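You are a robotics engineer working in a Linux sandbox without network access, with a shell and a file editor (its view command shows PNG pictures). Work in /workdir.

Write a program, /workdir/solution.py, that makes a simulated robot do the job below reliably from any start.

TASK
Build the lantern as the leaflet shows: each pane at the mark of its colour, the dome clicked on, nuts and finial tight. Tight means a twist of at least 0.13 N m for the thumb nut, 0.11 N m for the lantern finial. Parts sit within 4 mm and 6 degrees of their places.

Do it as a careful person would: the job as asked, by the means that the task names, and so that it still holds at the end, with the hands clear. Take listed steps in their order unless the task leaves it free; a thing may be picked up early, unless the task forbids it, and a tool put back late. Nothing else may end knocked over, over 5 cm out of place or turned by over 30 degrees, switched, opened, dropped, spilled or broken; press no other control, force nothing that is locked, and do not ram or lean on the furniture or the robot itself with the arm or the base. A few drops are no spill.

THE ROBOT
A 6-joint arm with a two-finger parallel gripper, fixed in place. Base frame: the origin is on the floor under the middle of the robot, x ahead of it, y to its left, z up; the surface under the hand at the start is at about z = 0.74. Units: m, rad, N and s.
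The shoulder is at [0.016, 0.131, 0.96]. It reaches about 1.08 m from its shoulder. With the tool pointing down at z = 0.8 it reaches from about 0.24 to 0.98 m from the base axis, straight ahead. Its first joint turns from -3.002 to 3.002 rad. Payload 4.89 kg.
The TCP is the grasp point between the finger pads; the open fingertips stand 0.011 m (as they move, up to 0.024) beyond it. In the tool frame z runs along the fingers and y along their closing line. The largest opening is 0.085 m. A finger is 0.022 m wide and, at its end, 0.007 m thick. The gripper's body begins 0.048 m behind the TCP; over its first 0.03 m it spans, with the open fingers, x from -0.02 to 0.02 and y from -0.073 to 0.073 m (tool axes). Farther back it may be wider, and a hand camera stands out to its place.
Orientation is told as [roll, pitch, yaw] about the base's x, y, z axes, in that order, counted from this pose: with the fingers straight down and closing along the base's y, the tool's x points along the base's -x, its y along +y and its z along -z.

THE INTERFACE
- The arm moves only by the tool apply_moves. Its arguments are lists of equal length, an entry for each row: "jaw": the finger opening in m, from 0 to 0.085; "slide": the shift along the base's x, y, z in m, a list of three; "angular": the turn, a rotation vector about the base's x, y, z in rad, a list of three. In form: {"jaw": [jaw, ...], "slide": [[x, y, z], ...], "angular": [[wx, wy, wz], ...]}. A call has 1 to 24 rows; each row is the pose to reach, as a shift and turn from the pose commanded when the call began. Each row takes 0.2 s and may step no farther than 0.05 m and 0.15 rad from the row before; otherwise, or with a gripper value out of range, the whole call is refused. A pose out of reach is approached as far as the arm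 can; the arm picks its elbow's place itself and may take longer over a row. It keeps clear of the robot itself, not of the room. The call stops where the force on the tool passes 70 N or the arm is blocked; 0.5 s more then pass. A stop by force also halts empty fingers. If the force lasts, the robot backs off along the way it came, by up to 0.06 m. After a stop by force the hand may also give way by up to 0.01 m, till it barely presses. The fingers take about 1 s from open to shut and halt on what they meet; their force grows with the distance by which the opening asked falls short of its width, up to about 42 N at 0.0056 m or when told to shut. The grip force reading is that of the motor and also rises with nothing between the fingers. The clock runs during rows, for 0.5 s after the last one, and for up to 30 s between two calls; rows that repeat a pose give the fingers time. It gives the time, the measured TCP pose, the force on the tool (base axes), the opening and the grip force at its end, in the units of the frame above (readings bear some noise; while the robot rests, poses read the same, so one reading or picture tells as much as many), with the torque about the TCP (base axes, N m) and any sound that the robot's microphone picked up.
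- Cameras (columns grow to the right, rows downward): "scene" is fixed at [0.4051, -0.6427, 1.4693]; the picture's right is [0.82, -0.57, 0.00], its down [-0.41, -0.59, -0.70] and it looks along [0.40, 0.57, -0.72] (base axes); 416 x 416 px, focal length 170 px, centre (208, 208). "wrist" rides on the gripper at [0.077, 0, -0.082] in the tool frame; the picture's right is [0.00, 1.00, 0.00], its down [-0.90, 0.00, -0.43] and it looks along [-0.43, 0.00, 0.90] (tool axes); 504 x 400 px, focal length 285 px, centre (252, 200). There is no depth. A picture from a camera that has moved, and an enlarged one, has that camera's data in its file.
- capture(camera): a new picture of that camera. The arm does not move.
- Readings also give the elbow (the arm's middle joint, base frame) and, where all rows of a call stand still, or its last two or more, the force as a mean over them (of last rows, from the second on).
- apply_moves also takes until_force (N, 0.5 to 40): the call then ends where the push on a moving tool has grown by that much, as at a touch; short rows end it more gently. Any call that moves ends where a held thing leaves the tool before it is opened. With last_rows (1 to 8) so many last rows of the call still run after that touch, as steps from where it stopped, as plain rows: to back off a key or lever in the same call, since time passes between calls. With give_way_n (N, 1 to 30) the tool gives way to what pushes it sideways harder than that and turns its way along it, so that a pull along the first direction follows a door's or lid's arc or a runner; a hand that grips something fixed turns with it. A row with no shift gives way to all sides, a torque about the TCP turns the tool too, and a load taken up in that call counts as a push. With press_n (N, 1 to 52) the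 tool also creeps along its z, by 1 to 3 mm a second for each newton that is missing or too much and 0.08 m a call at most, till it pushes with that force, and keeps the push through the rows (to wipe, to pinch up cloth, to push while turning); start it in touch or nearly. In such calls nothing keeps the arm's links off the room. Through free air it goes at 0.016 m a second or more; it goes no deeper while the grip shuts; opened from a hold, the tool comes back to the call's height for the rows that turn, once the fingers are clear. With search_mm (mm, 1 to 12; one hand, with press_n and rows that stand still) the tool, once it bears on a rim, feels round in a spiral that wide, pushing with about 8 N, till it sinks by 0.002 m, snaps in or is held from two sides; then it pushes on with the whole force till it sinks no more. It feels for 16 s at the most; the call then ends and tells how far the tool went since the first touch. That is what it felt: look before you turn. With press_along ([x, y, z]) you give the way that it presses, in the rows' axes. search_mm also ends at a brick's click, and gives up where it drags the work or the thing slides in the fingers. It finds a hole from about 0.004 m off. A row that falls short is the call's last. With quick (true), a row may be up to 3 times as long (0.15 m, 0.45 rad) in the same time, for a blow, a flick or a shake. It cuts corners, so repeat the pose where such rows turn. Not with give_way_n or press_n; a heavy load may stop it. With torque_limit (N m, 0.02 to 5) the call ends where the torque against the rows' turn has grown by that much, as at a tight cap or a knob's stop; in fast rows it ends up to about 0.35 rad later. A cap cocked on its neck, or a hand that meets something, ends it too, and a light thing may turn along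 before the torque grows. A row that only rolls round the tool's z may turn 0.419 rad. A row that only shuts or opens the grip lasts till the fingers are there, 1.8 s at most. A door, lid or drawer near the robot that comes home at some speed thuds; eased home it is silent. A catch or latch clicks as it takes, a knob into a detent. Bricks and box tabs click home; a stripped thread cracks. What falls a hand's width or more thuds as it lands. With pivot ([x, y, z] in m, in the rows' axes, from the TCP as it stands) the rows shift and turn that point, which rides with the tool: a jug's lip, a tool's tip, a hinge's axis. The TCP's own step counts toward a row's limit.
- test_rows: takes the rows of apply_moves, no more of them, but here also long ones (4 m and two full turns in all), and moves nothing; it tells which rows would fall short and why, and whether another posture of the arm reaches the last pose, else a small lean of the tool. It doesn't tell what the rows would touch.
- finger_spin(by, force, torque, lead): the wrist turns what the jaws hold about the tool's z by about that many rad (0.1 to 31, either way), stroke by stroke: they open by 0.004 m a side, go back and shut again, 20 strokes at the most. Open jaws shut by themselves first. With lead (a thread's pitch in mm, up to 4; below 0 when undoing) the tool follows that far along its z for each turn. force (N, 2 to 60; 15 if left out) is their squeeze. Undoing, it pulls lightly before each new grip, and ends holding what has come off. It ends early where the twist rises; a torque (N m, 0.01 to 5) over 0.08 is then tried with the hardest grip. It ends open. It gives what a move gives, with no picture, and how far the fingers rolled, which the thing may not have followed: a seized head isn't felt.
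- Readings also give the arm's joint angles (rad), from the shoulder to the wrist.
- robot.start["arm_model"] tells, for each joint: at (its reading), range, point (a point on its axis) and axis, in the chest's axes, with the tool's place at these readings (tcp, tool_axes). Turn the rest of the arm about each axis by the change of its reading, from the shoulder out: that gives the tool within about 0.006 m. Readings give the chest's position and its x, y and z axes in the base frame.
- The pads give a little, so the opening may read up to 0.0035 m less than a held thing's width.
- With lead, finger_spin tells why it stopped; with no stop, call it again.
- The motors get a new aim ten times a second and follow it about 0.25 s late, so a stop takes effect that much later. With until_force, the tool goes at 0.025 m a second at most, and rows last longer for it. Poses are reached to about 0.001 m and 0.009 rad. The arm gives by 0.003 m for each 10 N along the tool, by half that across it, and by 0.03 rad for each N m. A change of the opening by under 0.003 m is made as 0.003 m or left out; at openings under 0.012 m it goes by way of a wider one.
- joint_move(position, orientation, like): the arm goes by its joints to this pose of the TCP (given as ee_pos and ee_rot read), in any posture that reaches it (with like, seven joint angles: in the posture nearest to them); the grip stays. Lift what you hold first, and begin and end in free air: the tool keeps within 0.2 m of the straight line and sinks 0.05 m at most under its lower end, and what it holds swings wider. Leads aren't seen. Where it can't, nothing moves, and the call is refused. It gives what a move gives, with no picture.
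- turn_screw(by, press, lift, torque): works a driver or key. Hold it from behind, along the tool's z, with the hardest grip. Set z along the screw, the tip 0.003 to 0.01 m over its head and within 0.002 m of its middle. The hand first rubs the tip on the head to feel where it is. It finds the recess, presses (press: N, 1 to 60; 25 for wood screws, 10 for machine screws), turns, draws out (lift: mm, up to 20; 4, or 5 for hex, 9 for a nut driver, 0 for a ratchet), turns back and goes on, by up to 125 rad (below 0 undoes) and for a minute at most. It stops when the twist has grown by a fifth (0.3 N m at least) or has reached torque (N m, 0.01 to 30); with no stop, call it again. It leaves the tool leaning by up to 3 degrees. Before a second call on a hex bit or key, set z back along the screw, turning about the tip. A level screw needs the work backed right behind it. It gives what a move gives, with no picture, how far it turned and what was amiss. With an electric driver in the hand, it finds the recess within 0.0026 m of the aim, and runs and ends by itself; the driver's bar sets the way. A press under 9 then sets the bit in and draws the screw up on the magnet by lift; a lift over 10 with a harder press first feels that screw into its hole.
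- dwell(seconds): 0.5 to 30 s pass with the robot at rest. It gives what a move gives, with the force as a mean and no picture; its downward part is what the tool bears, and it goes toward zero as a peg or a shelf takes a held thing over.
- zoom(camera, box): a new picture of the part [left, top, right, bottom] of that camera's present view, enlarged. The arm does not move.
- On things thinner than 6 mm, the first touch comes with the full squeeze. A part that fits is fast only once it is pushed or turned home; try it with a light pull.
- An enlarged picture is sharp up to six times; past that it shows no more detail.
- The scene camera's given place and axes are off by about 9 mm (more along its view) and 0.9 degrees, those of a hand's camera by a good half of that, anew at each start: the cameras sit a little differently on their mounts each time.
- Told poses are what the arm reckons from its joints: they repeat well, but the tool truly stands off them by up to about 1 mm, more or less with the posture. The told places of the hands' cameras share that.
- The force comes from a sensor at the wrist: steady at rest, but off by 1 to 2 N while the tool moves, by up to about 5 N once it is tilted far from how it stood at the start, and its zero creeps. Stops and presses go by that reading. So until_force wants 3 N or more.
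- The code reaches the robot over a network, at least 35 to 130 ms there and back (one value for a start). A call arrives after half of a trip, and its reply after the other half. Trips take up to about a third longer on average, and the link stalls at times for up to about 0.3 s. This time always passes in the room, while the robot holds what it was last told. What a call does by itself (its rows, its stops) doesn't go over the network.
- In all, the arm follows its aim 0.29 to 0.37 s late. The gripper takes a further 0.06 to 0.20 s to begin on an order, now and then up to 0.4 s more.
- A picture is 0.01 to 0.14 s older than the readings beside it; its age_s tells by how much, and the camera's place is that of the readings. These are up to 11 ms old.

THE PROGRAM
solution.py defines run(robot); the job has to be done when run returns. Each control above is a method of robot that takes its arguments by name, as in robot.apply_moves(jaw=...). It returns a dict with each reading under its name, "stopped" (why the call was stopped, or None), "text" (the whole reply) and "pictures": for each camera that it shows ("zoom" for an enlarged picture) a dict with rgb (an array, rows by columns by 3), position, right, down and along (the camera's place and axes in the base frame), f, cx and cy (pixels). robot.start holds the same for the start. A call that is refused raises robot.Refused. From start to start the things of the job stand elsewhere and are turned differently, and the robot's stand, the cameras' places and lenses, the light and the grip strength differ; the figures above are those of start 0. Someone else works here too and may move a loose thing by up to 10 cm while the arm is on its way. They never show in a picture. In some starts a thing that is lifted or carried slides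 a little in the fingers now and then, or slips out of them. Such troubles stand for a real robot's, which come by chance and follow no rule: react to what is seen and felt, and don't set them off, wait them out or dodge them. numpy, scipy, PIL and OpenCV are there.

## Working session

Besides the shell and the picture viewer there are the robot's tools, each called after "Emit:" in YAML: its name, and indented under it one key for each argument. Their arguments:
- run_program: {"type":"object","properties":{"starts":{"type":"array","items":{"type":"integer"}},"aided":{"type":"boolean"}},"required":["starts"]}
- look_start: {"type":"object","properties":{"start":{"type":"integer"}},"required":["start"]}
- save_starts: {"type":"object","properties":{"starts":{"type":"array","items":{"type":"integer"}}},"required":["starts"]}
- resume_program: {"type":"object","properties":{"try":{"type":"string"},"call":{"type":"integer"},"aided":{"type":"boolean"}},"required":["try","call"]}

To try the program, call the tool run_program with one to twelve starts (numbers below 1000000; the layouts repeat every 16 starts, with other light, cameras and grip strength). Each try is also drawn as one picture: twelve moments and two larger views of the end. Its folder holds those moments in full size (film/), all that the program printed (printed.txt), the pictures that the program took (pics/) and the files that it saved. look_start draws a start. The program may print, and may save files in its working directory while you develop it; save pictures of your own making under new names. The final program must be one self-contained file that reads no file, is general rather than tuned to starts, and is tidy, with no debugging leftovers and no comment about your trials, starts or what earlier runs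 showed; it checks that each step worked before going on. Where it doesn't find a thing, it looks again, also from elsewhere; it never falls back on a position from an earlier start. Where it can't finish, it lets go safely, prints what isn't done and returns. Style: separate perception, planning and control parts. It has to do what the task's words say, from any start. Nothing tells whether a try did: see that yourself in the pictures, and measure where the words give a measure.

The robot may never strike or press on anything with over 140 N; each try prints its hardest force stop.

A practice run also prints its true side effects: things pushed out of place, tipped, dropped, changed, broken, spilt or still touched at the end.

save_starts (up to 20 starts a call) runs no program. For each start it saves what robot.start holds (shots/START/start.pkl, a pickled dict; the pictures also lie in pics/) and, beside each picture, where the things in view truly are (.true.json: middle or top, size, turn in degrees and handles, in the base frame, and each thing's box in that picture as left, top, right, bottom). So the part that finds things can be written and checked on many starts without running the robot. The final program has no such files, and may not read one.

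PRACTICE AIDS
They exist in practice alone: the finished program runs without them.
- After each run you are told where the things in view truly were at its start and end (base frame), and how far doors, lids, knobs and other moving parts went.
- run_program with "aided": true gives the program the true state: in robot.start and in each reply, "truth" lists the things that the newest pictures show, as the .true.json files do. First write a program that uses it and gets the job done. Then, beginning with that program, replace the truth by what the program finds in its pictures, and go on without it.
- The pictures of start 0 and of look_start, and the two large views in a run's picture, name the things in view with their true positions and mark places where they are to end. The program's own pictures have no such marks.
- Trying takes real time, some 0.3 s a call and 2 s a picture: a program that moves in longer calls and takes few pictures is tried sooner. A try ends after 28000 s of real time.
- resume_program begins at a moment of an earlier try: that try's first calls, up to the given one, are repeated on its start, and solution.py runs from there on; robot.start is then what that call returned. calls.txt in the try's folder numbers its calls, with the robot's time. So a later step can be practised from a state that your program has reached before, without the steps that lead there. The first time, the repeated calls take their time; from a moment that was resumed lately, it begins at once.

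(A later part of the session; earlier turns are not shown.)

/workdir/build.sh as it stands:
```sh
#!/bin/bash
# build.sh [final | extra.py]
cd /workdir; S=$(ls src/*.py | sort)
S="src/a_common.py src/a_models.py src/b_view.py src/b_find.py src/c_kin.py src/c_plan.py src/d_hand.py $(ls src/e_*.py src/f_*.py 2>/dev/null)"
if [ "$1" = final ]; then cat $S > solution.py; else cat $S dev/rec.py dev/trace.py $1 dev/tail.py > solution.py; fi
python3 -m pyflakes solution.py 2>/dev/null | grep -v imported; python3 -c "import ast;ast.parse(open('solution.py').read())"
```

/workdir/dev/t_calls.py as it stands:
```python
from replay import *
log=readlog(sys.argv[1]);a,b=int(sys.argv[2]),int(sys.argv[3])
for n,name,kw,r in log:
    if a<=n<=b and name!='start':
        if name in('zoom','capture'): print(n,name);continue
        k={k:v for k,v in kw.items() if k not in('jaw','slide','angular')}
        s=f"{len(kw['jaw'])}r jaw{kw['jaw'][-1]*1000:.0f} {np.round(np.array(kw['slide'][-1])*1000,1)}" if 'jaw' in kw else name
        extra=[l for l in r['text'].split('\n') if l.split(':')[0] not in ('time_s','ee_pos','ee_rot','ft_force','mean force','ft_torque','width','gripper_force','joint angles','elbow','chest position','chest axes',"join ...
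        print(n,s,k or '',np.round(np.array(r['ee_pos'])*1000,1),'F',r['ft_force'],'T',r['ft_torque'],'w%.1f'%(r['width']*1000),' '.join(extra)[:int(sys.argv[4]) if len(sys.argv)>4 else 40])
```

```bash
cd /workdir && cat dev/nospin.py dev/tr.sh dev/trace.py dev/tail.py && ./build.sh dev/nospin.py
```

```text
def _no_spin(self, stud, torque):
    if self.hand.catch == "pop": _p('POPPED; clicked again:', self.click_dome())
Worker.tighten = _no_spin
_confirm = Worker.confirm
Worker.confirm = lambda w, thing, place: None if thing.shape in (NUT, FINIAL) else _confirm(w, thing, place)
#!/bin/bash
# short trace of the last batch: tr.sh [pattern] [run prefix]
cd /workdir/runs; P=${2:-$(ls | tail -1 | cut -d_ -f1)}
for d in ${P}*; do echo "== $d: $(grep -- '---' $d/trace.txt | tail -1)"; grep -E "${1:-TROUBLE|END|Error|stop:|False|heard  [^s]|WRONG|SEARCH|found|DRAG|KIT [01]|lean [1-9].*w [^2]}" $d/trace.txt | cut -c1-170 | grep -v 'spin False' | head -${3:-25}; done
_LOG = open('trace.txt', 'w')
def _p(*a): print(f'[{_N[0]}]', *a, file=_LOG, flush=True)
def _mm(v): return np.round(np.asarray(v) * 1000, 1)
def _d(a, b): return f'{_mm(b[:3,3]-a[:3,3])} r{np.round(np.degrees(rotation_vector(b[:3,:3]@a[:3,:3].T)),1)}'
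def _save(w, label):
    import gzip
    _pk.dump(_state(w), gzip.open(f'state_{_N[0]}.pkl', 'wb', 1)); _p(f'--- t={w.hand.reply["time_s"]:.0f} {label}')
_wrap(None, 'persist', before=lambda w, step, *a: _save(w, str([(k, n) for k, (n, f) in enumerate(STEPS) if f is step])))
_wrap(Worker, 'get_bearings', after=lambda r, w: _p('KIT', len(w.scene.things) - 5, 'of 20'))
_wrap(None, 'fit_thing', after=lambda r, views, t, *a: _p('  refit', t, _d(t.pose, r.pose), f'{r.share:.2f} {r.count}'))
_wrap(None, 'fit_in_hand', after=lambda r, v, s, hold, *a: _p('  hold', s.name, _d(hold, inverse(v.tool) @ r.pose), f'{r.share:.2f} {r.count} w{v.opening*1000:.1f}'))
_wrap(None, 'choose_grasp', after=lambda r, o, t, *a: r and _p('  grasp', t, t.position.round(3), f'lean {r.lean/DEG:.0f} w {r.width*1000:.0f}'))
_wrap(Worker, 'lower', after=lambda r, w, *a, **k: _p('  lower', _mm(r), w.hand.force))
def _stop(r, h, *a, **k):
    if r and 'changed by as much' not in r: _p('    stop:', r[:90], h.force)
    if h.heard: _p('    heard', h.heard)
_wrap(Hand, 'call', after=_stop)
_init = Trouble.__init__
def _ti(s, *a): _p('TROUBLE', *a); _init(s, *a)
Trouble.__init__ = _ti
_FIT = open('fits.pkl', 'wb')
def _fit(name, r, view): _pk.dump((_N[0], name, r.pose, dict(view.camera.__dict__)), _FIT); _FIT.flush()
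_wrap(None, 'fit_thing', after=lambda r, views, t, *a: _fit(t.shape.name, r, views[0]))
_wrap(None, 'fit_in_hand', after=lambda r, v, s, *a: _fit(s.name, r, v))
def _truth_hold(r, w, **k):
    th = w.scene.held; key = {'candle': 'short candle'}.get(th.shape.name, th.shape.name)
    mid = transform(w.hand.pose @ w.scene.hold, th.shape.height / 2 * UP)
    c = [t for t in _T.get('now', []) if t['name'].endswith(key)]
    if c:
        t = min(c, key=lambda t: np.linalg.norm(t['centre'] - mid))
        _p('     true-held', _mm(w.hand.pose[:3, :3].T @ (t['centre'] - mid)), 'tilt', t['tilt'], 'yaw', round(wrap(t['yaw'] * DEG - bearing((w.hand.pose @ w.scene.hold)[:3, 0]), np.pi / 2) / DEG, 1))
_wrap(Worker, 'check_hold', after=_truth_hold)

_wrap(Scene, 'shows', after=lambda r, s, t, v: _p('  shows', t, r))
_wrap(Hand, 'spin', after=lambda r, h, *a: _p('  spin', r[1], r[0], h.width, h.reply['stopped'], _mm(h.pose[:3, 3]), h.reply['ft_torque']))
_wrap(Hand, 'press', after=lambda r, h, *a, **k: _p('  press', a, h.catch, _mm(h.pose[:3, 3]), h.force))
Hand.force = property(lambda h: np.array(h.reply.get('mean force', h.reply['ft_force'])))

def _truth_all(r, w, *a):
    for t in w.scene.things:
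        if t.shape is STUD: continue
        key = {'candle': 'short candle', 'rack': 'pane holder'}.get(t.shape.name, t.shape.name)
        c = [q for q in _T.get('all', {}).values() if q['name'].endswith(key)]
        if c and min(np.linalg.norm((q['centre'] - t.middle)[:2]) for q in c) > 0.006: _p('  WRONG', t, t.middle.round(3))
_wrap(Worker, 'get_bearings', after=_truth_all)
_wrap(Worker, 'search', before=lambda w, t: _p('  SEARCH', t), after=lambda r, w, t: _p('  found', t, t.position.round(3), 'upright', t.upright))
_wrap(None, 'choose_pinch', after=lambda r, k, s, t, shift: _p('  DRAG', t, _mm(shift), r and r.lean / DEG))
_wrap(Worker, 'close_on', after=lambda r, w, t, g: t.shape in (CAGE, RACK) and _p('  post width', w.hand.width))
_run = run
def run(robot):
    try: _run(_Rec(robot)); _p('END')
    except Exception: _p(''.join(l for l in _tb.format_exc().splitlines(True) if not l.startswith('    '))[-700:]); print('exception')
```

Emit:
run_program:
  starts: [82,84,88,90,93,81,86,94]
  aided: true

```text
start 82: the program ran to its end; ended at 839 s after 460 calls; force stops 0; side effects: none; picture: runs/041_start82/film.png
truly, at the start (base frame, m): lantern cage middle [0.378, 0.447, 0.807], turned -51.0 degrees; lantern pane middle [0.157, 0.752, 0.798], turned 30.0 degrees; lantern pane middle [0.193, 0.69, 0.798], turned 30.0 degrees; lantern pane middle [0.229, 0.627, 0.798], turned 30.0 degrees; lantern pane middle [0.265, 0.565, 0.798], turned 30.0 degrees; lantern pane middle [0.2, 0.85, 0.798], turned 70.0 degrees; lantern pane middle [0.268, 0.826, 0.798], turned 70.0 degrees; lantern pane middle [0.335, 0.801, 0.798], turned 70.0 degrees; lantern pane middle [0.403, 0.777, 0.798], turned 70.0 degrees; candle holder middle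 [0.559, 0.557, 0.774], turned 61.0 degrees; short candle middle [0.487, 0.599, 0.769], turned 58.0 degrees; lantern crown middle [0.569, 0.258, 0.75], turned -59.0 degrees; lantern bead middle [0.556, 0.475, 0.752], turned 5.0 degrees; thumb nut middle [0.629, 0.11, 0.751], turned -65.0 degrees; thumb nut middle [0.734, 0.19, 0.751], turned 39.0 degrees; thumb nut middle [0.842, 0.334, 0.751], turned 176.0 degrees
truly, at the end (base frame, m): lantern cage middle [0.377, 0.447, 0.807], turned -51.0 degrees; lantern pane middle [0.369, 0.373, 0.81], turned -96.0 degrees; lantern pane middle [0.321, 0.399, 0.81], turned 39.0 degrees; lantern pane middle [0.424, 0.389, 0.81], turned 129.0 degrees; lantern crown middle [0.377, 0.448, 0.872], turned -141.0 degrees; lantern bead middle [0.378, 0.448, 0.974], turned -16.0 degrees; thumb nut middle [0.306, 0.485, 0.882], turned 137.0 degrees; thumb nut middle [0.449, 0.409, 0.882], turned -34.0 degrees; thumb nut middle [0.339, 0.376, 0.882], turned -72.0 degrees; thumb nut middle [0.416, 0.519, 0.882], turned 64.0 degrees; lantern dome middle [0.377, 0.448, 0.931], turned -43.0 degrees; lantern finial middle [0.377, 0.448, 1.009], turned -141.0 degrees

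start 84: the program ran to its end; ended at 851 s after 453 calls; force stops 0; side effects: none; picture: runs/041_start84/film.png
truly, at the start (base frame, m): lantern cage middle [0.553, 0.26, 0.807], turned -87.0 degrees; lantern pane middle [0.629, 0.654, 0.798], turned 3.0 degrees; lantern pane middle [0.632, 0.582, 0.798], turned 3.0 degrees; lantern pane middle [0.636, 0.51, 0.798], turned 3.0 degrees; lantern pane middle [0.639, 0.438, 0.798], turned 3.0 degrees; lantern pane middle [0.767, 0.553, 0.798], turned 20.0 degrees; lantern pane middle [0.792, 0.485, 0.798], turned 20.0 degrees; lantern pane middle [0.816, 0.417, 0.798], turned 20.0 degrees; lantern pane middle [0.841, 0.349, 0.798], turned 20.0 degrees; candle holder middle [0.493, 0.407, 0.774], turned 68.0 degrees; lantern crown middle [0.534, 0.013, 0.75], turned 136.0 degrees; thumb nut middle [0.639, -0.245, 0.751], turned 83.0 degrees; lantern dome middle [0.869, -0.046, 0.804], turned 6.0 degrees; lantern finial middle [0.787, -0.171, 0.752], turned 172.0 degrees
truly, at the end (base frame, m): lantern cage middle [0.553, 0.26, 0.807], turned -87.0 degrees; lantern pane middle [0.503, 0.205, 0.81], turned -132.0 degrees; lantern pane middle [0.556, 0.185, 0.81], turned 93.0 degrees; lantern crown middle [0.552, 0.259, 0.872], turned 93.0 degrees; lantern bead middle [0.552, 0.259, 0.974], turned 68.0 degrees; thumb nut middle [0.517, 0.333, 0.882], turned -174.0 degrees; thumb nut middle [0.626, 0.295, 0.882], turned 116.0 degrees; thumb nut middle [0.588, 0.187, 0.882], turned 112.0 degrees; thumb nut middle [0.48, 0.224, 0.882], turned 86.0 degrees; lantern dome middle [0.552, 0.259, 0.931], turned 39.0 degrees; lantern finial middle [0.552, 0.259, 1.009], turned -173.0 degrees

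start 88: the program ran to its end; ended at 953 s after 523 calls; force stops 0; side effects: none; picture: runs/041_start88/film.png
truly, at the start (base frame, m): lantern cage middle [0.733, 0.321, 0.807], turned -88.0 degrees; lantern pane middle [0.569, 0.581, 0.798], turned -15.0 degrees; lantern pane middle [0.551, 0.512, 0.798], turned -15.0 degrees; lantern pane middle [0.532, 0.442, 0.798], turned -15.0 degrees; lantern pane middle [0.514, 0.373, 0.798], turned -15.0 degrees; lantern pane middle [0.74, 0.636, 0.798], turned -19.0 degrees; lantern pane middle [0.717, 0.567, 0.798], turned -19.0 degrees; lantern pane middle [0.694, 0.499, 0.798], turned -19.0 degrees; candle holder middle [0.879, 0.295, 0.774], turned 83.0 degrees; short candle middle [0.609, 0.219, 0.769], turned -4.0 degrees; lantern crown middle [0.715, 0.07, 0.75], turned -33.0 degrees; lantern bead middle [0.947, 0.153, 0.752], turned 123.0 degrees; lantern dome middle [0.959, 0.021, 0.804], turned -83.0 degrees; pane holder middle [0.541, 0.477, 0.755], turned -105.0 degrees
truly, at the end (base frame, m): lantern cage middle [0.733, 0.321, 0.807], turned -88.0 degrees; lantern pane middle [0.683, 0.266, 0.81], turned -133.0 degrees; lantern pane middle [0.659, 0.317, 0.81], turned 2.0 degrees; lantern pane middle [0.737, 0.247, 0.81], turned -88.0 degrees; lantern crown middle [0.734, 0.322, 0.872], turned -88.0 degrees; lantern bead middle [0.734, 0.322, 0.974], turned 139.0 degrees; thumb nut middle [0.7, 0.395, 0.882], turned 1.0 degrees; thumb nut middle [0.767, 0.248, 0.882], turned 176.0 degrees; thumb nut middle [0.66, 0.287, 0.882], turned 166.0 degrees; thumb nut middle [0.807, 0.355, 0.882], turned 18.0 degrees; lantern dome middle [0.734, 0.322, 0.931], turned -65.0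 degrees; lantern finial middle [0.734, 0.322, 1.009], turned 178.0 degrees

start 90: the program ran to its end; ended at 718 s after 385 calls; force stops 0; side effects: lantern nut is still touched; picture: runs/041_start90/film.png
truly, at the start (base frame, m): lantern cage middle [0.662, 0.29, 0.807], turned -176.0 degrees; lantern pane middle [0.461, 0.703, 0.798], turned 24.0 degrees; lantern pane middle [0.49, 0.637, 0.798], turned 24.0 degrees; lantern pane middle [0.519, 0.571, 0.798], turned 24.0 degrees; lantern pane middle [0.548, 0.506, 0.798], turned 24.0 degrees; lantern pane middle [0.643, 0.746, 0.798], turned 13.0 degrees; lantern pane middle [0.659, 0.676, 0.798], turned 13.0 degrees; lantern pane middle [0.675, 0.606, 0.798], turned 13.0 degrees; lantern pane middle [0.691, 0.536, 0.798], turned 13.0 degrees; candle holder middle [0.835, 0.633, 0.774], turned 102.0 degrees; short candle middle [0.682, 0.466, 0.769], turned 4.0 degrees; lantern crown middle [0.633, 0.068, 0.75], turned -86.0 degrees; lantern bead middle [0.95, 0.007, 0.752], turned 54.0 degrees; thumb nut middle [0.374, 0.012, 0.751], turned -52.0 degrees; thumb nut middle [0.506, -0.026, 0.751], turned 21.0 degrees; thumb nut middle [0.709, -0.064, 0.751], turned -80.0 degrees
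truly, at the end (base frame, m): lantern cage middle [0.662, 0.29, 0.807], turned -176.0 degrees; lantern pane middle [0.711, 0.346, 0.81], turned -131.0 degrees; lantern pane middle [0.736, 0.295, 0.81], turned 4.0 degrees; lantern pane middle [0.607, 0.34, 0.81], turned -41.0 degrees; lantern pane middle [0.719, 0.242, 0.81], turned -41.0 degrees; lantern pane middle [0.667, 0.216, 0.81], turned -87.0 degrees; lantern pane middle [0.588, 0.285, 0.81], turned 4.0 degrees; lantern pane middle [0.612, 0.235, 0.81], turned -131.0 degrees; candle holder middle [0.662, 0.29, 0.794], turned 76.0 degrees; short candle middle [0.662, 0.29, 0.839], turned -9.0 degrees; lantern crown middle [0.661, 0.291, 0.872], turned -87.0 degrees; thumb nut middle [0.736, 0.327, 1.145], turned -138.0 degrees; thumb nut middle [0.506, -0.026, 0.751], turned 21.0 degrees; thumb nut middle [0.709, -0.064, 0.751], turned -80.0 degrees; thumb nut middle [0.544, -0.078, 0.751], turned 133.0 degrees; lantern dome middle [0.83, 0.033, 0.804], turned -91.0 degrees
Stopped: there is no clear way. Not done: thumb nut 1, thumb nut 2, thumb nut 3, thumb nut 4, dome, bead, finial.
While clearing away: there is no clear way.
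While clearing away: there is no clear way.

start 93: the program ran to its end; ended at 729 s after 403 calls; force stops 0; side effects: none; picture: runs/041_start93/film.png
truly, at the start (base frame, m): lantern cage middle [0.643, 0.366, 0.807], turned -89.0 degrees; lantern pane middle [0.467, 0.71, 0.798], turned 9.0 degrees; lantern pane middle [0.479, 0.639, 0.798], turned 9.0 degrees; lantern pane middle [0.49, 0.568, 0.798], turned 9.0 degrees; lantern pane middle [0.502, 0.497, 0.798], turned 9.0 degrees; lantern pane middle [0.604, 0.745, 0.798], turned -1.0 degrees; lantern pane middle [0.603, 0.673, 0.798], turned -1.0 degrees; lantern pane middle [0.603, 0.601, 0.798], turned -1.0 degrees; lantern pane middle [0.602, 0.529, 0.798], turned -1.0 degrees; candle holder middle [0.702, 0.623, 0.774], turned 125.0 degrees; short candle middle [0.505, 0.318, 0.769], turned 33.0 degrees; lantern crown middle [0.39, 0.173, 0.75], turned -4.0 degrees; lantern bead middle [0.822, -0.046, 0.752], turned -161.0 degrees; thumb nut middle [0.556, 0.025, 0.751], turned 109.0 degrees; thumb nut middle [0.497, 0.012, 0.751], turned -166.0 degrees; thumb nut middle [0.596, -0.035, 0.751], turned -107.0 degrees
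truly, at the end (base frame, m): lantern cage middle [0.643, 0.366, 0.807], turned -89.0 degrees; lantern pane middle [0.696, 0.314, 0.81], turned -44.0 degrees; lantern pane middle [0.642, 0.44, 0.81], turned -89.0 degrees; lantern pane middle [0.591, 0.313, 0.81], turned -134.0 degrees; lantern pane middle [0.569, 0.366, 0.81], turned 1.0 degrees; lantern pane middle [0.604, 0.745, 0.798], turned -1.0 degrees; lantern pane middle [0.718, 0.366, 0.81], turned 1.0 degrees; lantern pane middle [0.602, 0.656, 0.792], turned -1.0 degrees; lantern pane middle [0.589, 0.417, 0.81], turned -44.0 degrees; candle holder middle [0.643, 0.366, 0.794], turned 96.0 degrees; short candle middle [0.643, 0.365, 0.839], turned 34.0 degrees; lantern crown middle [0.39, 0.173, 0.75], turned -4.0 degrees; lantern bead middle [0.822, -0.046, 0.752], turned -161.0 degrees; lantern dome middle [0.804, 0.135, 0.804], turned -16.0 degrees; pane holder middle [0.484, 0.604, 0.755], turned -81.0 degrees; pane holder middle [0.603, 0.637, 0.755], turned -91.0 degrees
Stopped: no pane is to be seen. Not done: pane 7, pane 8, crown, thumb nut 1, thumb nut 2, thumb nut 3, thumb nut 4, dome, bead, finial.

start 81: the program ran to its end; ended at 1068 s after 575 calls; force stops 0; side effects: none; picture: runs/041_start81/film.png
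truly, at the start (base frame, m): lantern cage middle [0.618, 0.35, 0.807], turned -111.0 degrees; lantern pane middle [0.526, 0.76, 0.798], turned 15.0 degrees; lantern pane middle [0.544, 0.69, 0.798], turned 15.0 degrees; lantern pane middle [0.563, 0.621, 0.798], turned 15.0 degrees; lantern pane middle [0.581, 0.551, 0.798], turned 15.0 degrees; lantern pane middle [0.746, 0.769, 0.798], turned -9.0 degrees; lantern pane middle [0.735, 0.698, 0.798], turned -9.0 degrees; lantern pane middle [0.724, 0.627, 0.798], turned -9.0 degrees; lantern pane middle [0.713, 0.555, 0.798], turned -9.0 degrees; candle holder middle [0.812, 0.513, 0.774], turned 178.0 degrees; short candle middle [0.798, 0.36, 0.769], turned -22.0 degrees; lantern crown middle [0.615, 0.116, 0.75], turned -86.0 degrees; lantern bead middle [0.652, -0.14, 0.752], turned 62.0 degrees; thumb nut middle [0.456, -0.07, 0.751], turned -158.0 degrees; thumb nut middle [0.53, -0.143, 0.751], turned 174.0 degrees; thumb nut middle [0.646, -0.055, 0.751], turned -99.0 degrees
truly, at the end (base frame, m): lantern cage middle [0.617, 0.349, 0.807], turned -111.0 degrees; lantern pane middle [0.548, 0.32, 0.81], turned -156.0 degrees; lantern pane middle [0.547, 0.376, 0.81], turned -21.0 degrees; lantern pane middle [0.586, 0.417, 0.81], turned -66.0 degrees; lantern crown middle [0.617, 0.349, 0.872], turned -21.0 degrees; lantern bead middle [0.616, 0.349, 0.974], turned 130.0 degrees; thumb nut middle [0.615, 0.431, 0.882], turned -42.0 degrees; thumb nut middle [0.535, 0.348, 0.882], turned -27.0 degrees; thumb nut middle [0.618, 0.268, 0.882], turned 30.0 degrees; thumb nut middle [0.698, 0.351, 0.882], turned -123.0 degrees; lantern dome middle [0.617, 0.349, 0.931], turned -58.0 degrees; lantern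 finial middle [0.617, 0.349, 1.009], turned 95.0 degrees

start 86: the program ran to its end; ended at 924 s after 496 calls; force stops 0; side effects: none; picture: runs/041_start86/film.png
truly, at the start (base frame, m): lantern cage middle [0.52, 0.344, 0.807], turned -174.0 degrees; lantern pane middle [0.502, 0.742, 0.798], turned -13.0 degrees; lantern pane middle [0.486, 0.672, 0.798], turned -13.0 degrees; lantern pane middle [0.469, 0.602, 0.798], turned -13.0 degrees; lantern pane middle [0.453, 0.531, 0.798], turned -13.0 degrees; lantern pane middle [0.66, 0.777, 0.798], turned -8.0 degrees; lantern pane middle [0.65, 0.705, 0.798], turned -8.0 degrees; lantern pane middle [0.639, 0.634, 0.798], turned -8.0 degrees; lantern pane middle [0.629, 0.563, 0.798], turned -8.0 degrees; candle holder middle [0.767, 0.527, 0.774], turned -44.0 degrees; short candle middle [0.864, 0.432, 0.769], turned 18.0 degrees; lantern crown middle [0.631, 0.137, 0.75], turned -88.0 degrees; lantern bead middle [0.793, -0.004, 0.752], turned -42.0 degrees; thumb nut middle [0.468, 0.1, 0.751], turned -39.0 degrees; thumb nut middle [0.665, -0.071, 0.751], turned -36.0 degrees; thumb nut middle [0.671, 0.0, 0.751], turned 39.0 degrees
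truly, at the end (base frame, m): lantern cage middle [0.519, 0.344, 0.807], turned -173.0 degrees; lantern pane middle [0.445, 0.335, 0.81], turned 7.0 degrees; lantern pane middle [0.46, 0.39, 0.81], turned -38.0 degrees; lantern pane middle [0.51, 0.418, 0.81], turned -83.0 degrees; lantern crown middle [0.52, 0.345, 0.872], turned -83.0 degrees; lantern bead middle [0.519, 0.346, 0.974], turned 164.0 degrees; thumb nut middle [0.448, 0.305, 0.882], turned -17.0 degrees; thumb nut middle [0.558, 0.273, 0.882], turned -105.0 degrees; thumb nut middle [0.59, 0.384, 0.882], turned 61.0 degrees; thumb nut middle [0.48, 0.415, 0.882], turned 29.0 degrees; lantern dome middle [0.52, 0.345, 0.931], turned -79.0 degrees; lantern finial middle [0.52, 0.345, 1.009], turned 133.0 degrees

start 94: the program ran to its end; ended at 922 s after 491 calls; force stops 0; side effects: none; picture: runs/041_start94/film.png
truly, at the start (base frame, m): lantern cage middle [0.385, 0.463, 0.807], turned -42.0 degrees; lantern pane middle [0.09, 0.742, 0.798], turned 48.0 degrees; lantern pane middle [0.143, 0.694, 0.798], turned 48.0 degrees; lantern pane middle [0.197, 0.645, 0.798], turned 48.0 degrees; lantern pane middle [0.25, 0.597, 0.798], turned 48.0 degrees; lantern pane middle [0.263, 0.86, 0.798], turned 35.0 degrees; lantern pane middle [0.304, 0.801, 0.798], turned 35.0 degrees; lantern pane middle [0.345, 0.742, 0.798], turned 35.0 degrees; lantern pane middle [0.386, 0.682, 0.798], turned 35.0 degrees; candle holder middle [0.562, 0.567, 0.774], turned 29.0 degrees; short candle middle [0.532, 0.617, 0.769], turned -153.0 degrees; lantern crown middle [0.501, 0.253, 0.75], turned 17.0 degrees; thumb nut middle [0.563, 0.071, 0.751], turned -48.0 degrees;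 thumb nut middle [0.739, 0.298, 0.751], turned -61.0 degrees; thumb nut middle [0.656, 0.154, 0.751], turned -76.0 degrees; thumb nut middle [0.735, 0.19, 0.751], turned -74.0 degrees
truly, at the end (base frame, m): lantern cage middle [0.385, 0.462, 0.807], turned -42.0 degrees; lantern pane middle [0.311, 0.459, 0.81], turned 3.0 degrees; lantern pane middle [0.33, 0.513, 0.81], turned -42.0 degrees; lantern pane middle [0.334, 0.408, 0.81], turned -132.0 degrees; lantern crown middle [0.385, 0.464, 0.872], turned 48.0 degrees; lantern bead middle [0.386, 0.464, 0.974], turned 45.0 degrees; thumb nut middle [0.308, 0.49, 0.882], turned 104.0 degrees; thumb nut middle [0.412, 0.539, 0.882], turned -156.0 degrees; thumb nut middle [0.358, 0.386, 0.882], turned 54.0 degrees; thumb nut middle [0.461, 0.435, 0.882], turned -112.0 degrees; lantern dome middle [0.385, 0.464, 0.931], turned 155.0 degrees; lantern finial middle [0.385, 0.464, 1.009], turned -113.0 degrees
```

```bash
cd /workdir && dev/tr.sh "" 041 30
```

```text
== 041_start81: [536] --- t=1000 [(18, 'finial')]
[222]   grasp red pane [0.724 0.628 0.748] lean 15 w 4
[263]   grasp yellow pane [0.735 0.699 0.748] lean 30 w 4
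[304]   grasp blue pane [0.746 0.77  0.748] lean 40 w 4
[423]   SEARCH thumb nut
[432]   found thumb nut [ 0.526 -0.203  0.74 ] upright True
[575] END
== 041_start82: [422] --- t=771 [(18, 'finial')]
[460] END
== 041_start84: [413] --- t=778 [(18, 'finial')]
[453] END
== 041_start86: [454] --- t=842 [(18, 'finial')]
[218]   grasp yellow pane [0.65  0.706 0.748] lean 15 w 4
[257]   grasp blue pane [0.66  0.777 0.748] lean 30 w 4
[285] TROUBLE a part slipped out of the fingers
[496] END
== 041_start88: [464] --- t=849 [(18, 'finial')]
[228]   grasp yellow pane [0.74  0.635 0.749] lean 15 w 4
[267]   grasp blue pane [0.763 0.703 0.749] lean 30 w 4
[523] END
== 041_start90: [345] --- t=648 [(12, 'thumb nut 1')]
[74]   grasp candle holder [0.835 0.634 0.741] lean 30 w 32
[285]   grasp blue pane [0.642 0.746 0.749] lean 15 w 52
[378] TROUBLE there is no clear way
[379] TROUBLE there is no clear way
[380] TROUBLE there is no clear way
[381] TROUBLE there is no clear way
[382] TROUBLE there is no clear way
[383] TROUBLE there is no clear way
[384] TROUBLE there is no clear way
[385] END
== 041_start93: [265] --- t=516 [(9, 'pane 7')]
[144] TROUBLE a part slipped out of the fingers
[158] TROUBLE a part slipped out of the fingers
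[274] TROUBLE a part slipped out of the fingers
[277]   shows red pane False
[279]   shows red pane False
[281]   shows red pane False
[281]   SEARCH red pane
[318] TROUBLE the red pane is nowhere to be seen
[346] TROUBLE no pane is to be seen
[374] TROUBLE no pane is to be seen
[402] TROUBLE no pane is to be seen
[403] END
== 041_start94: [433] --- t=821 [(18, 'finial')]
[491] END
```

```bash
cd /workdir && grep -E "^\[(34[5-9]|3[5-8][0-9])\]" runs/041_start90/trace.txt | cut -c1-200; cd dev; python3 t_calls.py 041_start90 368 385 230; echo; grep -E "^\[(26[5-9]|27[0-9]|28[0-9])\]" ../runs/041_start93/trace.txt | cut -c1-200
```

```text
[345]   refit crown [-0.4  0.4  0. ] r[ 0.   0.  -0.2] 0.94 626
[345]   shows crown True
[345] --- t=648 [(12, 'thumb nut 1')]
[345]   grasp thumb nut [0.374 0.011 0.741] lean 15 w 20
[348]   refit thumb nut [0.3 0.1 0. ] r[0. 0. 0.] 0.99 353
[355]   hold thumb nut [0.4 0.1 0. ] r[ 0. -0.  0.] 0.95 349 w20.0
[355]      true-held [0.5 0.4 0.4] tilt 0 yaw 38.3
[358]   hold thumb nut [-0. -0.  0.] r[-0. -0. -0.] 0.95 350 w20.0
[358]      true-held [ 0.7 -0.2  0.8] tilt 1 yaw 39.0
[362]   lower 0.5 [ 0.6 -0.2  0.7]
[364]   grasp thumb nut [0.436 0.137 0.741] lean 0 w 20
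[367]   refit thumb nut [0.  0.2 0. ] r[0. 0. 0.] 0.94 349
[374]   hold thumb nut [ 0.1  0.1 -0. ] r[ 0. -0. -0.] 0.94 327 w19.6
[374]      true-held [ 1.2 -0.1 -0.4] tilt 0 yaw 38.0
[378]   refit stud [-1.4 -0.4  0. ] r[0. 0. 0.] 0.98 59
[378] TROUBLE there is no clear way
[379] TROUBLE there is no clear way
[380] TROUBLE there is no clear way
[381] TROUBLE there is no clear way
[382] TROUBLE there is no clear way
[383] TROUBLE there is no clear way
[384] TROUBLE there is no clear way
[385] END
368 4r jaw38 [  0.3   0.3 -12. ]  [437.1 137.2 798.1] F [0.0, -0.2, 0.6] T [0.03, 0.0, 0.0] w37.6 
369 2r jaw38 [-0.6 -0.  -0.2]  [437.1 137.2 798.2] F [0.1, -0.5, 0.6] T [0.07, 0.01, 0.01] w37.6 
370 9r jaw38 [ -0.6  -0.  -30.3] {'until_force': 6.0} [435.8 137.2 767.2] F [0.1, -0.1, 0.3] T [0.02, 0.01, 0.0] w37.6 
371 4r jaw38 [ 0.7 -0.   0.7]  [436.  137.2 768.3] F [-0.2, 0.1, -0.3] T [-0.02, -0.04, 0.0] w37.6 
372 2r jaw38 [ 0.5 -0.  -0.4]  [437.  137.2 767.8] F [0.0, -0.1, 0.3] T [0.01, 0.0, 0.0] w37.6 
373 2r jaw0 [0. 0. 0.]  [437.  137.2 767.8] F [-0.2, 0.1, 0.6] T [-0.03, -0.04, 0.0] w19.6 
374 zoom
375 5r jaw0 [ 0.  0. 15.]  [436.7 137.2 782.5] F [0.6, 0.5, -0.7] T [-0.08, 0.09, -0.02] w19.6 
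376 24r jaw0 [221.4 131.9 145.5]  [658.5 269.  928.4] F [-0.2, 0.2, -0.1] T [-0.04, -0.04, -0.01] w19.6 
377 9r jaw0 [77.7 57.8 -0.4]  [735.7 326.7 927.4] F [0.0, -0.1, 0.2] T [0.0, 0.0, 0.0] w19.6 
378 zoom
379 6r jaw0 [ 0.   0.  73.2]  [ 735.9  326.6 1000.9] F [0.4, -0.2, -0.3] T [0.02, 0.06, -0.01] w19.6 
380 4r jaw0 [0.  0.  0.1]  [ 735.9  326.6 1000.9] F [0.4, 0.1, -0.6] T [-0.02, 0.05, -0.01] w19.6 
381 4r jaw0 [0.  0.  0.1]  [ 735.9  326.6 1000.9] F [0.4, 0.0, -0.6] T [0.0, 0.05, -0.02] w19.6 
382 4r jaw0 [0.  0.  0.1]  [ 735.9  326.6 1000.9] F [0.3, 0.0, -0.5] T [0.0, 0.04, -0.02] w19.6 
383 4r jaw0 [0.  0.  0.1]  [ 735.9  326.6 1000.9] F [0.3, 0.1, -0.5] T [-0.02, 0.03, -0.02] w19.6 
384 4r jaw0 [0.  0.  0.1]  [ 735.9  326.6 1000.9] F [0.5, 0.0, -0.4] T [0.0, 0.07, -0.01] w19.6 
385 9r jaw0 [  0.    0.  160.1]  [ 735.5  326.9 1161.1] F [0.3, -0.2, -0.8] T [0.02, 0.05, -0.02] w19.6 

[265]   shows green pane True
[265] --- t=516 [(9, 'pane 7')]
[265]   grasp red pane [0.602 0.603 0.747] lean 0 w 4
[268]   refit rack [-0.2  0.   0. ] r[ 0.  0. -0.] 1.00 101
[273]      true-held [ 1.9 -0.6 -0.5] tilt 0 yaw 0.2
[274] TROUBLE a part slipped out of the fingers
[277]   shows red pane False
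[279]   shows red pane False
[281]   shows red pane False
[281]   SEARCH red pane
```

```bash
cd /workdir && cat src/b_find.py
```

```text
def largest_patch(mask):
    patches, _ = ndimage.label(mask)
    return patches == 1 + np.bincount(patches.ravel(), minlength=2)[1:].argmax()


def table_outline(picture, height):
    """The corners of the table top, roughly, from the fixed camera's picture."""
    view = View(picture, Camera())
    blueness = view.blueness()
    blue = (blueness > 0.115) & (blueness < 0.3) & (view.rgb[..., 2] > 35)
    pixels = np.argwhere(largest_patch(ndimage.binary_opening(blue, np.ones((5, 5)))))[:, ::-1]
    if len(pixels) < 100:
        raise Trouble("the table does not show")
    return cv2.convexHull(view.on_plane(pixels + 0.5, height)[:, :2].astype(np.float32))


class FloorMap:
    """The table from above: where it is bare, and where no view shows it."""

    CELL = 3 * MM
    REACH = 1.35

    def __init__(self, views, height):
        self.height = height
        axis = np.arange(-self.REACH, self.REACH, self.CELL)
        self.shown, seen_bare = np.zeros((2, len(axis), len(axis)), np.uint8)
        self.warm = np.zeros(self.shown.shape, np.float32)
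        for view in views:
            corners = self.cells(view.on_plane(box((0, view.size[0]), (0, view.size[1]), [0])[:, :2], height))
            (x0, y0), (x1, y1) = np.clip([corners.min(axis=0), corners.max(axis=0)], 0, len(axis))
            if x0 == x1 or y0 == y1:
                continue
            x, y = np.meshgrid(axis[x0:x1], axis[y0:y1], indexing="ij")
            pixels = view.project(np.stack([x, y, np.full(x.shape, height + 4 * MM)], axis=-1))
            shown = sample(view.clear(finger_margin=8 * MM), pixels) > 0.9
            self.shown[x0:x1, y0:y1] += shown
            table = cv2.erode(view.likeness("table"), np.ones((3, 3)))
            seen_bare[x0:x1, y0:y1] += shown & (sample(table, pixels) > 0.6)
            self.warm[x0:x1, y0:y1] += shown * view.likeness("wood", pixels)
        self.bare = seen_bare > 0.22 * self.shown
        self.warm /= np.maximum(self.shown, 1)

    def cells(self, points):
        return np.round((np.asarray(points)[..., :2] + self.REACH) / self.CELL).astype(int)

    def point(self, cell):
        return np.r_[np.array(cell) * self.CELL - self.REACH, self.height]

    def points(self, mask):
        cells = np.argwhere(mask)
        return np.c_[cells * self.CELL - self.REACH, np.full(len(cells), self.height)]

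    def at(self, grid, points):
        cells = np.clip(self.cells(points), 0, len(grid) - 1)
        return grid[cells[..., 0], cells[..., 1]]

    def footprint(self, solids, margin=0.0):
        mask = np.zeros(self.bare.shape, np.uint8)
        for solid in filter(len, solids):
            cv2.fillConvexPoly(mask, cv2.convexHull(self.cells(solid)[:, ::-1].astype(np.int32)), 1)
        return self.distance_to(mask > 0) <= margin

    def distance_to(self, mask):
        return cv2.distanceTransform((~mask).astype(np.uint8), cv2.DIST_L2, 5) * self.CELL

    @cached_property
    def open_space(self):
        """The largest bare patch."""
        robot_foot = self.footprint([circle(0.36)])
        return largest_patch(ndimage.binary_opening(self.bare & ~robot_foot, iterations=4))

    @cached_property
    def top(self):
        return self.footprint([self.points(self.open_space)])

    @cached_property
    def inside(self):
        """How far each cell is from the table's edge."""
        return self.distance_to(~self.top)

    def covered_on(self, table):
        return (self.shown > 0) & ~self.bare & (table.inside > 0.01)

    @cached_property
    def covered(self):
        return self.covered_on(self)

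    def stencils(self, shape, yaw):
        """Averaging kernels for the inside of a shape's footprint and for the rim round it."""
        half = int(shape.radius / self.CELL) + 6
        mask = np.zeros((2 * half + 1, 2 * half + 1), np.uint8)
        for value, solids in ((1, shape.solids), (0, [window[0] for window in shape.windows])):
            for solid in solids:
                cells = np.round(solid @ rotation(UP * yaw).T / self.CELL)[:, 1::-1] + half
                cv2.fillConvexPoly(mask, cv2.convexHull(cells.astype(np.int32)), value)
        core = cv2.erode(mask, np.ones((3, 3)))
        rim = cv2.dilate(mask, np.ones((11, 11))) - cv2.dilate(mask, np.ones((3, 3)))
        return [(kernel / kernel.sum()).astype(np.float32) for kernel in (core, rim)]

    def matches(self, shape, yaws, covered, count):
        """The poses at which a large shape's footprint best fits the covered cells."""
        cells = np.argwhere(ndimage.binary_opening(covered))
        if not len(cells) or not count:
            return []
        low, high = np.maximum(cells.min(axis=0) - 8, 0), cells.max(axis=0) + 8
        window = np.s_[low[0]:high[0], low[1]:high[1]]
        full = (covered * np.clip(0.5 + self.warm, 0, 1))[window].astype(np.float32)
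        best, turn = np.zeros((2,) + full.shape, np.float32)
        for yaw in yaws:
            core, rim = self.stencils(shape, yaw)
            inside = cv2.filter2D(full, -1, core, borderType=cv2.BORDER_CONSTANT)
            around = cv2.filter2D(covered[window].astype(np.float32), -1, rim, borderType=cv2.BORDER_CONSTANT)
            score = inside * inside * inside * (1 - around)
            turn[score > best], best = yaw, np.maximum(best, score)
        poses = []
        while len(poses) < count and best.max() > 0.2:
            x, y = np.unravel_index(best.argmax(), best.shape)
            poses.append(standing(self.point(low + (x, y)), turn[x, y]))
            best[max(x - 15, 0):x + 15, max(y - 15, 0):y + 15] = 0
        return poses

    def blobs(self, covered):
        """The middles of the covered patches that may be small parts."""
        depth = ndimage.gaussian_filter(self.distance_to(~covered), 1)
        peaks = (depth == ndimage.maximum_filter(depth, 9)) & (depth > 4 * MM) & (depth < 0.03)
        return self.points(peaks)

    @cached_property
    def walls(self):
        """Points of the walls that may stand behind the table's far edges."""
        outside = self.distance_to(self.top)
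        ring = (outside > 0.04) & (outside < 0.045)
        points = self.points(ring)
        outward = np.stack([slope[ring] for slope in np.gradient(outside)], axis=1)
        feet = thinned(points[(outward * points[:, :2]).sum(axis=1) > 0], 0.02)
        return np.vstack([feet + z * UP for z in np.arange(0, 0.8, 0.02)])

    @cached_property
    def leaflet(self):
        """Points that fill the leaflet's stand, the largest thing there: a wedge behind its
        straight front edge."""
        filled = self.top & ~self.open_space & (self.shown > 0)
        core = largest_patch(self.distance_to(~filled) > 0.055)
        if core.sum() * self.CELL ** 2 < 0.012:
            return np.zeros((0, 3))
        paper = filled & (self.distance_to(core) < 0.08)
        rim = self.points(paper & (self.distance_to(self.open_space) < 0.012))
        middle, lines = self.points(paper).mean(axis=0), []
        for angle in bearing(middle) + np.arange(-60, 60, 1.5) * DEG:
            counts, borders = np.histogram(rim @ level(angle), np.arange(0, middle @ level(angle), 0.012))
            lines.append((counts.max(), angle, borders[counts.argmax()] + 0.006))
        _, angle, offset = max(lines)
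        frame = standing(offset * level(angle) + self.height * UP, angle)
        local = transform(inverse(frame), self.points(paper))
        ends = np.percentile(local[local[:, 0] < 0.06, 1], [0, 100])
        filling = np.mgrid[-0.008:0.21:0.01, ends[0] - 0.005:ends[1] + 0.015:0.01, 0:0.28:0.01].reshape(3, -1).T
        return transform(frame, filling[filling[:, 2] < 1.4 * filling[:, 0] + 0.012])


def views_of(views, point, count):
    """The views that show this point best: unhidden and from close above."""
    shown = [view for view in views if sample(view.clear(finger_margin=8 * MM), view.project(point)) > 0.9]
    return sorted(shown, key=lambda view: np.linalg.norm(view.pose[:3, 3] - point))[:count]


def finish_share(views, thing):
    """How much of a thing's silhouette has the colour of its material."""
    masks = [view.cover(thing.solids) * view.clear() for view in views]
    total = sum((mask * view.likeness(thing.shape.finish)).sum() for view, mask in zip(views, masks))
    return total / max(sum(mask.sum() for mask in masks), 1)


def find_cage(views, floor, carried=()):
    """The cage's pose, or None."""
    for guess in floor.matches(CAGE, np.arange(0, 45, 15) * DEG, floor.covered, 3):
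        turns = [guess @ standing((0, 0, 0), a * DEG) for a in range(0, 180, 5)]
        for view in views_of(views, guess[:3, 3], 3):
            fit = fit_cage([view], turns, 0.018, carried=carried)
            if fit.share > 0.4 and fit.count > 25:
                return fit.pose
    return None


def pane_colour(view, at):
    """The colour of the pane that a view from the front shows at this pose, or None."""
    face = view.project(transform(at, box([0], np.linspace(-19, 19, 9), np.linspace(60, 90, 7)) * MM))
    shares = {colour: view.likeness(colour, face).mean() for colour in SIDE_COLOURS}
    colour = max(shares, key=shares.get)
    return colour if shares[colour] > 0.4 else None


def fit_rack(views, guess, radius, hidden_by=()):
    """Fits a rack's outline, leaving out what its panes may hide. Unless one of its ends shows,
    its place along its length stays as it was."""
    hidden_by = [transform(guess, RACK_LOAD), *hidden_by]
    turns = [guess @ standing((0, 0, 0), a * DEG) for a in (-2, 0, 2)]
    fit = fit_on_table(views, RACK, turns, radius, hidden_by)
    lengthwise, on_ends = fit.pose[:3, 1], 0
    for view in views:
        edges = outline_edges(view, RACK, fit.pose).within(view.clear(hidden_by))
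        ahead = unit(view.project(edges.points + MM * lengthwise) - view.project(edges.points))
        ends = edges.where(abs((ahead * edges.normals).sum(axis=1)) > 0.7)
        on_ends += ends.measure(1.0)[1].sum() if len(ends.points) else 0
    if on_ends < 6:
        fit.pose = shifted(fit.pose, lengthwise * (lengthwise @ (guess - fit.pose)[:3, 3]))
    return fit


def fit_crown(views, guess, radius, turns=(0, 45)):
    fits = [fit_on_table(views, CROWN, [guess @ standing((0, 0, 0), a * DEG)], radius) for a in turns]
    return max(fits, key=lambda fit: fit.share)


def fit_resting(views, shape, point, radius, hidden_by):
    """Fits a small part near a point of the table in each of the ways in which it can rest."""
    half = shape.height / 2
    fits = [fit_on_table(views, shape, [pose(point)], radius, hidden_by)]
    for tilt in shape.tilts:
        guesses = [resting(shape, point - min(shape.radius, half) * np.sin(tilt) * level(a), a, tilt)
                   for a in np.arange(0, 360, 20) * DEG]
        fits.append(fit_on_table(views, shape, guesses, max(half - shape.radius, radius), hidden_by))
    return fits


def identify(views, point, shapes, hidden_by=()):
    """Which of these small parts stands or lies at the point: (thing, score)."""
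    best = (None, 0.0)
    for shape in shapes:
        if finish_share(views, Thing(Shape("", shape.finish, [disc(6, 4, 16)]), pose(point))) < 0.35:
            continue
        for fit in fit_resting(views, shape, point, 8 * MM, hidden_by):
            thing = Thing(shape, fit.pose)
            score = fit.share * min(1.0, finish_share(views, thing) / 0.6)
            if not thing.upright and shape is not FINIAL:
                score -= 0.08
            if score > best[1]:
                best = (thing, score)
    return best


def find_things(views, table, known, wanted, closer):
    """Finds parts of the wanted shapes (a list, with repeats) among what the known things
    leave unexplained. table is the map of the whole table; closer(point) gives closer
    views of a point where these leave a doubt."""
    floor, found = FloorMap(views, table.height), []

    def solids():
        return [solid for thing in known + found for solid in thing.solids]

    def unexplained():
        return floor.covered_on(table) & ~floor.footprint(solids() + [table.leaflet], 6 * MM)

    def missing(shape):
        return wanted.count(shape) - sum(thing.shape is shape for thing in found)

    def is_new(point):
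        return all(np.linalg.norm((thing.middle - point)[:2]) > 0.02 for thing in known + found)

    for shape, yaws in ((CROWN, range(0, 45, 5)), (DOME, [0]), (RACK, range(0, 180, 3))):
        for _ in range(missing(shape)):
            for guess in floor.matches(shape, np.array(yaws) * DEG, unexplained(), 3):
                near = views_of(views, guess[:3, 3], 4)
                fit = (fit_rack(near, guess, 0.012) if shape is RACK else
                       fit_crown(near, guess, 0.012) if shape is CROWN else
                       fit_on_table(near, shape, [guess], 0.012))
                if fit.share > 0.4:
                    found.append(Thing(shape, fit.pose))
                    break

    small = [shape for shape in SMALL_PARTS if shape in wanted]
    tall = solids() + [transform(t.pose, RACK_LOAD) for t in known + found if t.shape is RACK]
    guesses = [(*identify(views_of(views, point, 3), point, small, tall), point)
               for point in (floor.blobs(unexplained()) if small else [])]
    for thing, score, point in sorted(guesses, key=lambda guess: -guess[1]):
        if score > 0.1 and any(map(missing, small)) and is_new(thing.middle):
            if score < 0.7 or not missing(thing.shape):
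                thing, score = identify(closer(point), point, list(filter(missing, small)), tall)
            if score > 0.55 and is_new(thing.middle):
                found.append(thing)
    return found


def colour_patch(view, colour, table, hidden_by):
    """The mask of the largest patch of a colour that lies over the table and is no known thing."""
    mask = view.likeness(colour) * view.clear(hidden_by) > 0.5
    mask[mask] = table.at(table.top, view.on_plane(np.argwhere(mask)[:, ::-1] + 0.5, table.height))
    return largest_patch(ndimage.binary_closing(mask, iterations=3))


def patch_middle(view, patch, z):
    """Where a patch is, taken at that height, and its area there."""
    middle = view.on_plane(np.argwhere(patch)[:, ::-1].mean(axis=0, keepdims=True) + 0.5, z)[0]
    return middle, patch.sum() / view.scale(middle) ** 2


def match_pane(views, patches, middle, hidden_by):
    """The pose near that middle at which a pane best covers these patches, by a narrowing random search."""
    def overlap(middles, axes):
        total, points = 0.0, middles[:, None] + face @ axes.transpose(0, 2, 1)
        for view, patch, mask in zip(views, patches, masks):
            slant = abs(axes[:, :, 0] @ unit(middle - view.pose[:3, 3])) + 0.05
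            area = 52 * 100 * slant * (MM * view.scale(middle)) ** 2
            covered, clear = (area[:, None] * sample(mask, view.project(points)).mean(axis=1)).T
            total += covered / (clear + patch.sum() - covered + 1)
        return total

    face = box([0], np.linspace(-22, 22, 5), np.linspace(-45, 45, 9)) * MM
    masks = [np.dstack([patch, view.clear(hidden_by)]) for view, patch in zip(views, patches)]
    random = np.random.default_rng(0)
    middles, axes = np.tile(middle, (4000, 1)), Rotation.from_quat(random.normal(size=(4000, 4))).as_matrix()
    for spread in np.geomspace(1, 0.08, 12):
        middles = middles + random.normal(0, 0.012 * spread, middles.shape)
        axes = rotation(random.normal(0, 0.25 * spread, middles.shape)) @ axes
        best = np.argsort(-overlap(middles, axes))[:100].repeat(20)
        middles, axes = middles[best], axes[best]
    return pose(middles[0], axes[0]) @ pose(-PANE.height / 2 * UP)


def settled(at, height):
    """A loose pane's pose with its top end uppermost, and square on the table if it nearly is so."""
    at = at if at[2, 2] > 0 else at @ PANE_END_FOR_END
    steepest = at[:3, abs(at[2, :3]).argmax()]
    turn = rotation_between(steepest * np.sign(steepest[2]), UP)
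    if np.linalg.norm(turn) < 3 * DEG:
        middle = pose(Thing(PANE, at).middle)
        at = middle @ pose(axes=rotation(turn)) @ inverse(middle) @ at
    above = Thing(PANE, at).vertices[:, 2].min() - height
    return shifted(at, -above * UP) if above < 2.5 * MM else at


def find_pane(views, table, known, colour, closer):
    """The pose of a loose pane, whether it lies, stands or leans; None if none shows."""
    def edges_at(at):
        return [outline_edges(view, PANE, at).within(view.clear(hidden_by)) for view in views]

    hidden_by = [solid for solid in [table.leaflet] + [s for thing in known for s in thing.solids] if len(solid)]
    patches = [(view, colour_patch(view, colour, table, hidden_by)) for view in views]
    seen = [patch_middle(view, patch, table.height + 0.02) for view, patch in patches if patch.any()]
    middle, area = max(seen, key=lambda entry: entry[1], default=(None, 0.0))
    views = closer(middle) if area > 0.025 ** 2 else []
    if len(views) < 2:
        return None
    at = match_pane(views, [colour_patch(view, colour, table, hidden_by) for view in views], middle, hidden_by)
    fit = fit_edges(edges_at, at, [0.1] * 3 + [0.01] * 3, 5 * MM, pose(Thing(PANE, at).middle))
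    return settled(fit.pose, table.height) if fit.share > 0.6 and fit.count > 50 else None


def fit_thing(views, thing, radius, hidden_by):
    """Fits a thing that should be within radius of where it was."""
    if thing.seat:
        return fit_raised(views[0], thing.shape, thing.pose, radius, hidden_by)
    if thing.shape is CAGE:
        return fit_cage(views, [thing.pose], radius, hidden_by)
    if thing.shape is RACK:
        return fit_rack(views, thing.pose, radius, hidden_by)
    fit = fit_on_table(views, thing.shape, [thing.pose], radius, hidden_by)
    if thing.shape in SMALL_PARTS and fit.share < 0.85:     # it may have rolled or tipped
        below = np.r_[thing.middle[:2], thing.vertices[:, 2].min()]
        other = max(fit_resting(views, thing.shape, below, radius, hidden_by), key=lambda fit: fit.share)
        if other.share > max(fit.share + 0.1, 0.7):
            return other
    return fit


def fit_in_hand(view, shape, hold, lifted):
    """Fits a held part. While it rests its height is known; once lifted it may have
    slid up or down. The crown, held at its rim, may also have turned any way."""
    def edges_at(at):
        return visible_edges(view, shape, at, fingers)

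    def fit_from(start):
        if shape is CROWN:
            fits = [fit_edges(edges_at, start @ standing((0, 0, 0), turn * DEG),
                              [2 * DEG] * 3 + [2 * MM, 0.6 * MM, 2 * MM], 4 * MM, pads) for turn in (0, -3, 3)]
            return max(fits, key=lambda fit: fit.count)
        spread = (0.15 * MM, 0.15 * MM, 2 * MM) if lifted else (1.5 * MM, 0.6 * MM, 0.1 * MM)
        return fit_edges(edges_at, start, (0, 0.3 * DEG, 0, *spread), 2 * MM, pads)

    fingers = [planes_of(transform(view.tool, solid)) for solid in finger_solids(view.opening)]
    expected, pads = view.tool @ hold, view.tool @ pose([0, 0, 0.012])
    best = fit_from(expected)
    for slide in (0, -5, 5, -10, 10) if lifted else ():
        start = shifted(expected, slide * MM * UP)
        nearby = np.arange(-2.5, 2.6, 0.5)[:, None] * MM * UP
        fit = fit_from(shifted(start, best_shift(edges_at(start), start[:3, 3], nearby, 0.5 * MM)[0]))
        if fit.share > best.share + 0.05:
            best = fit
    return best


class Scene:
    """What is known of the table and of the things on it."""

    def __init__(self, height):
        self.height = height
        self.floor = None
        self.things = []
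        self.held = None        # the thing in the hand
        self.hold = None        # and its pose in the tool frame

    @property
    def cage(self):
        return self.all(CAGE)[0]

    @property
    def surroundings(self):
        return np.zeros((0, 3)) if self.floor is None else np.vstack([self.floor.walls, self.floor.leaflet])

    def all(self, shape):
        return [thing for thing in self.things if thing.shape is shape]

    def on(self, seat):
        return [thing for thing in self.things if thing.seat is seat]

    def is_vacant(self, seat, place):
        return all(np.linalg.norm(thing.position - place[:3, 3]) > 0.025 for thing in self.on(seat))

    def family(self, thing):
        """All that stands on the table in one piece with this thing."""
        return [other for other in self.things if other.root is thing.root]

    def carried(self, thing):
        """The solids of all that a thing on the table carries, in its frame."""
        return [transform(inverse(thing.pose), solid) for other in self.family(thing)
                if other is not thing for solid in other.solids]

    def move(self, thing, to):
        """Notes a thing's new pose; what it carries goes along."""
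        change = to @ inverse(thing.pose)
        for carried in self.on(thing):
            self.move(carried, change @ carried.pose)
        thing.pose = to

    def refit(self, thing, views, radius=0.012):
        """Updates a thing's pose from new views; returns whether they show it there."""
        fit = fit_thing(views, thing, radius, self.hiding(views[0], thing))
        if fit.share < (0.8 if thing.shape is STUD else 0.5) or fit.count < 20:
            return False
        self.move(thing, fit.pose)
        return True

    def shows(self, thing, view):
        """Whether the view shows a thing where it is thought to be."""
        if thing.shape is PANE:
            return pane_colour(view, thing.pose) == thing.colour
        fit = fit_thing([view], thing, 3 * MM, self.hiding(view, thing))
        return fit.share > 0.5 and fit.count > 30 and apart(fit.pose, thing.pose) < 2.5 * MM

    def hiding(self, view, thing):
        """The solids of the other things that may stand in front of this one, but for thin rods."""
        solids, eye = [], view.pose[:3, 3]
        for other in self.things:
            if other is not thing and other is not self.held:
                gap = np.linalg.norm((other.position - thing.position)[:2])
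                if gap < other.shape.radius + thing.shape.radius + np.linalg.norm((eye - thing.position)[:2]):
                    solids += [solid for solid in other.solids if np.ptp(solid[:, :2], axis=0).max() > 6 * MM]
        return solids
```

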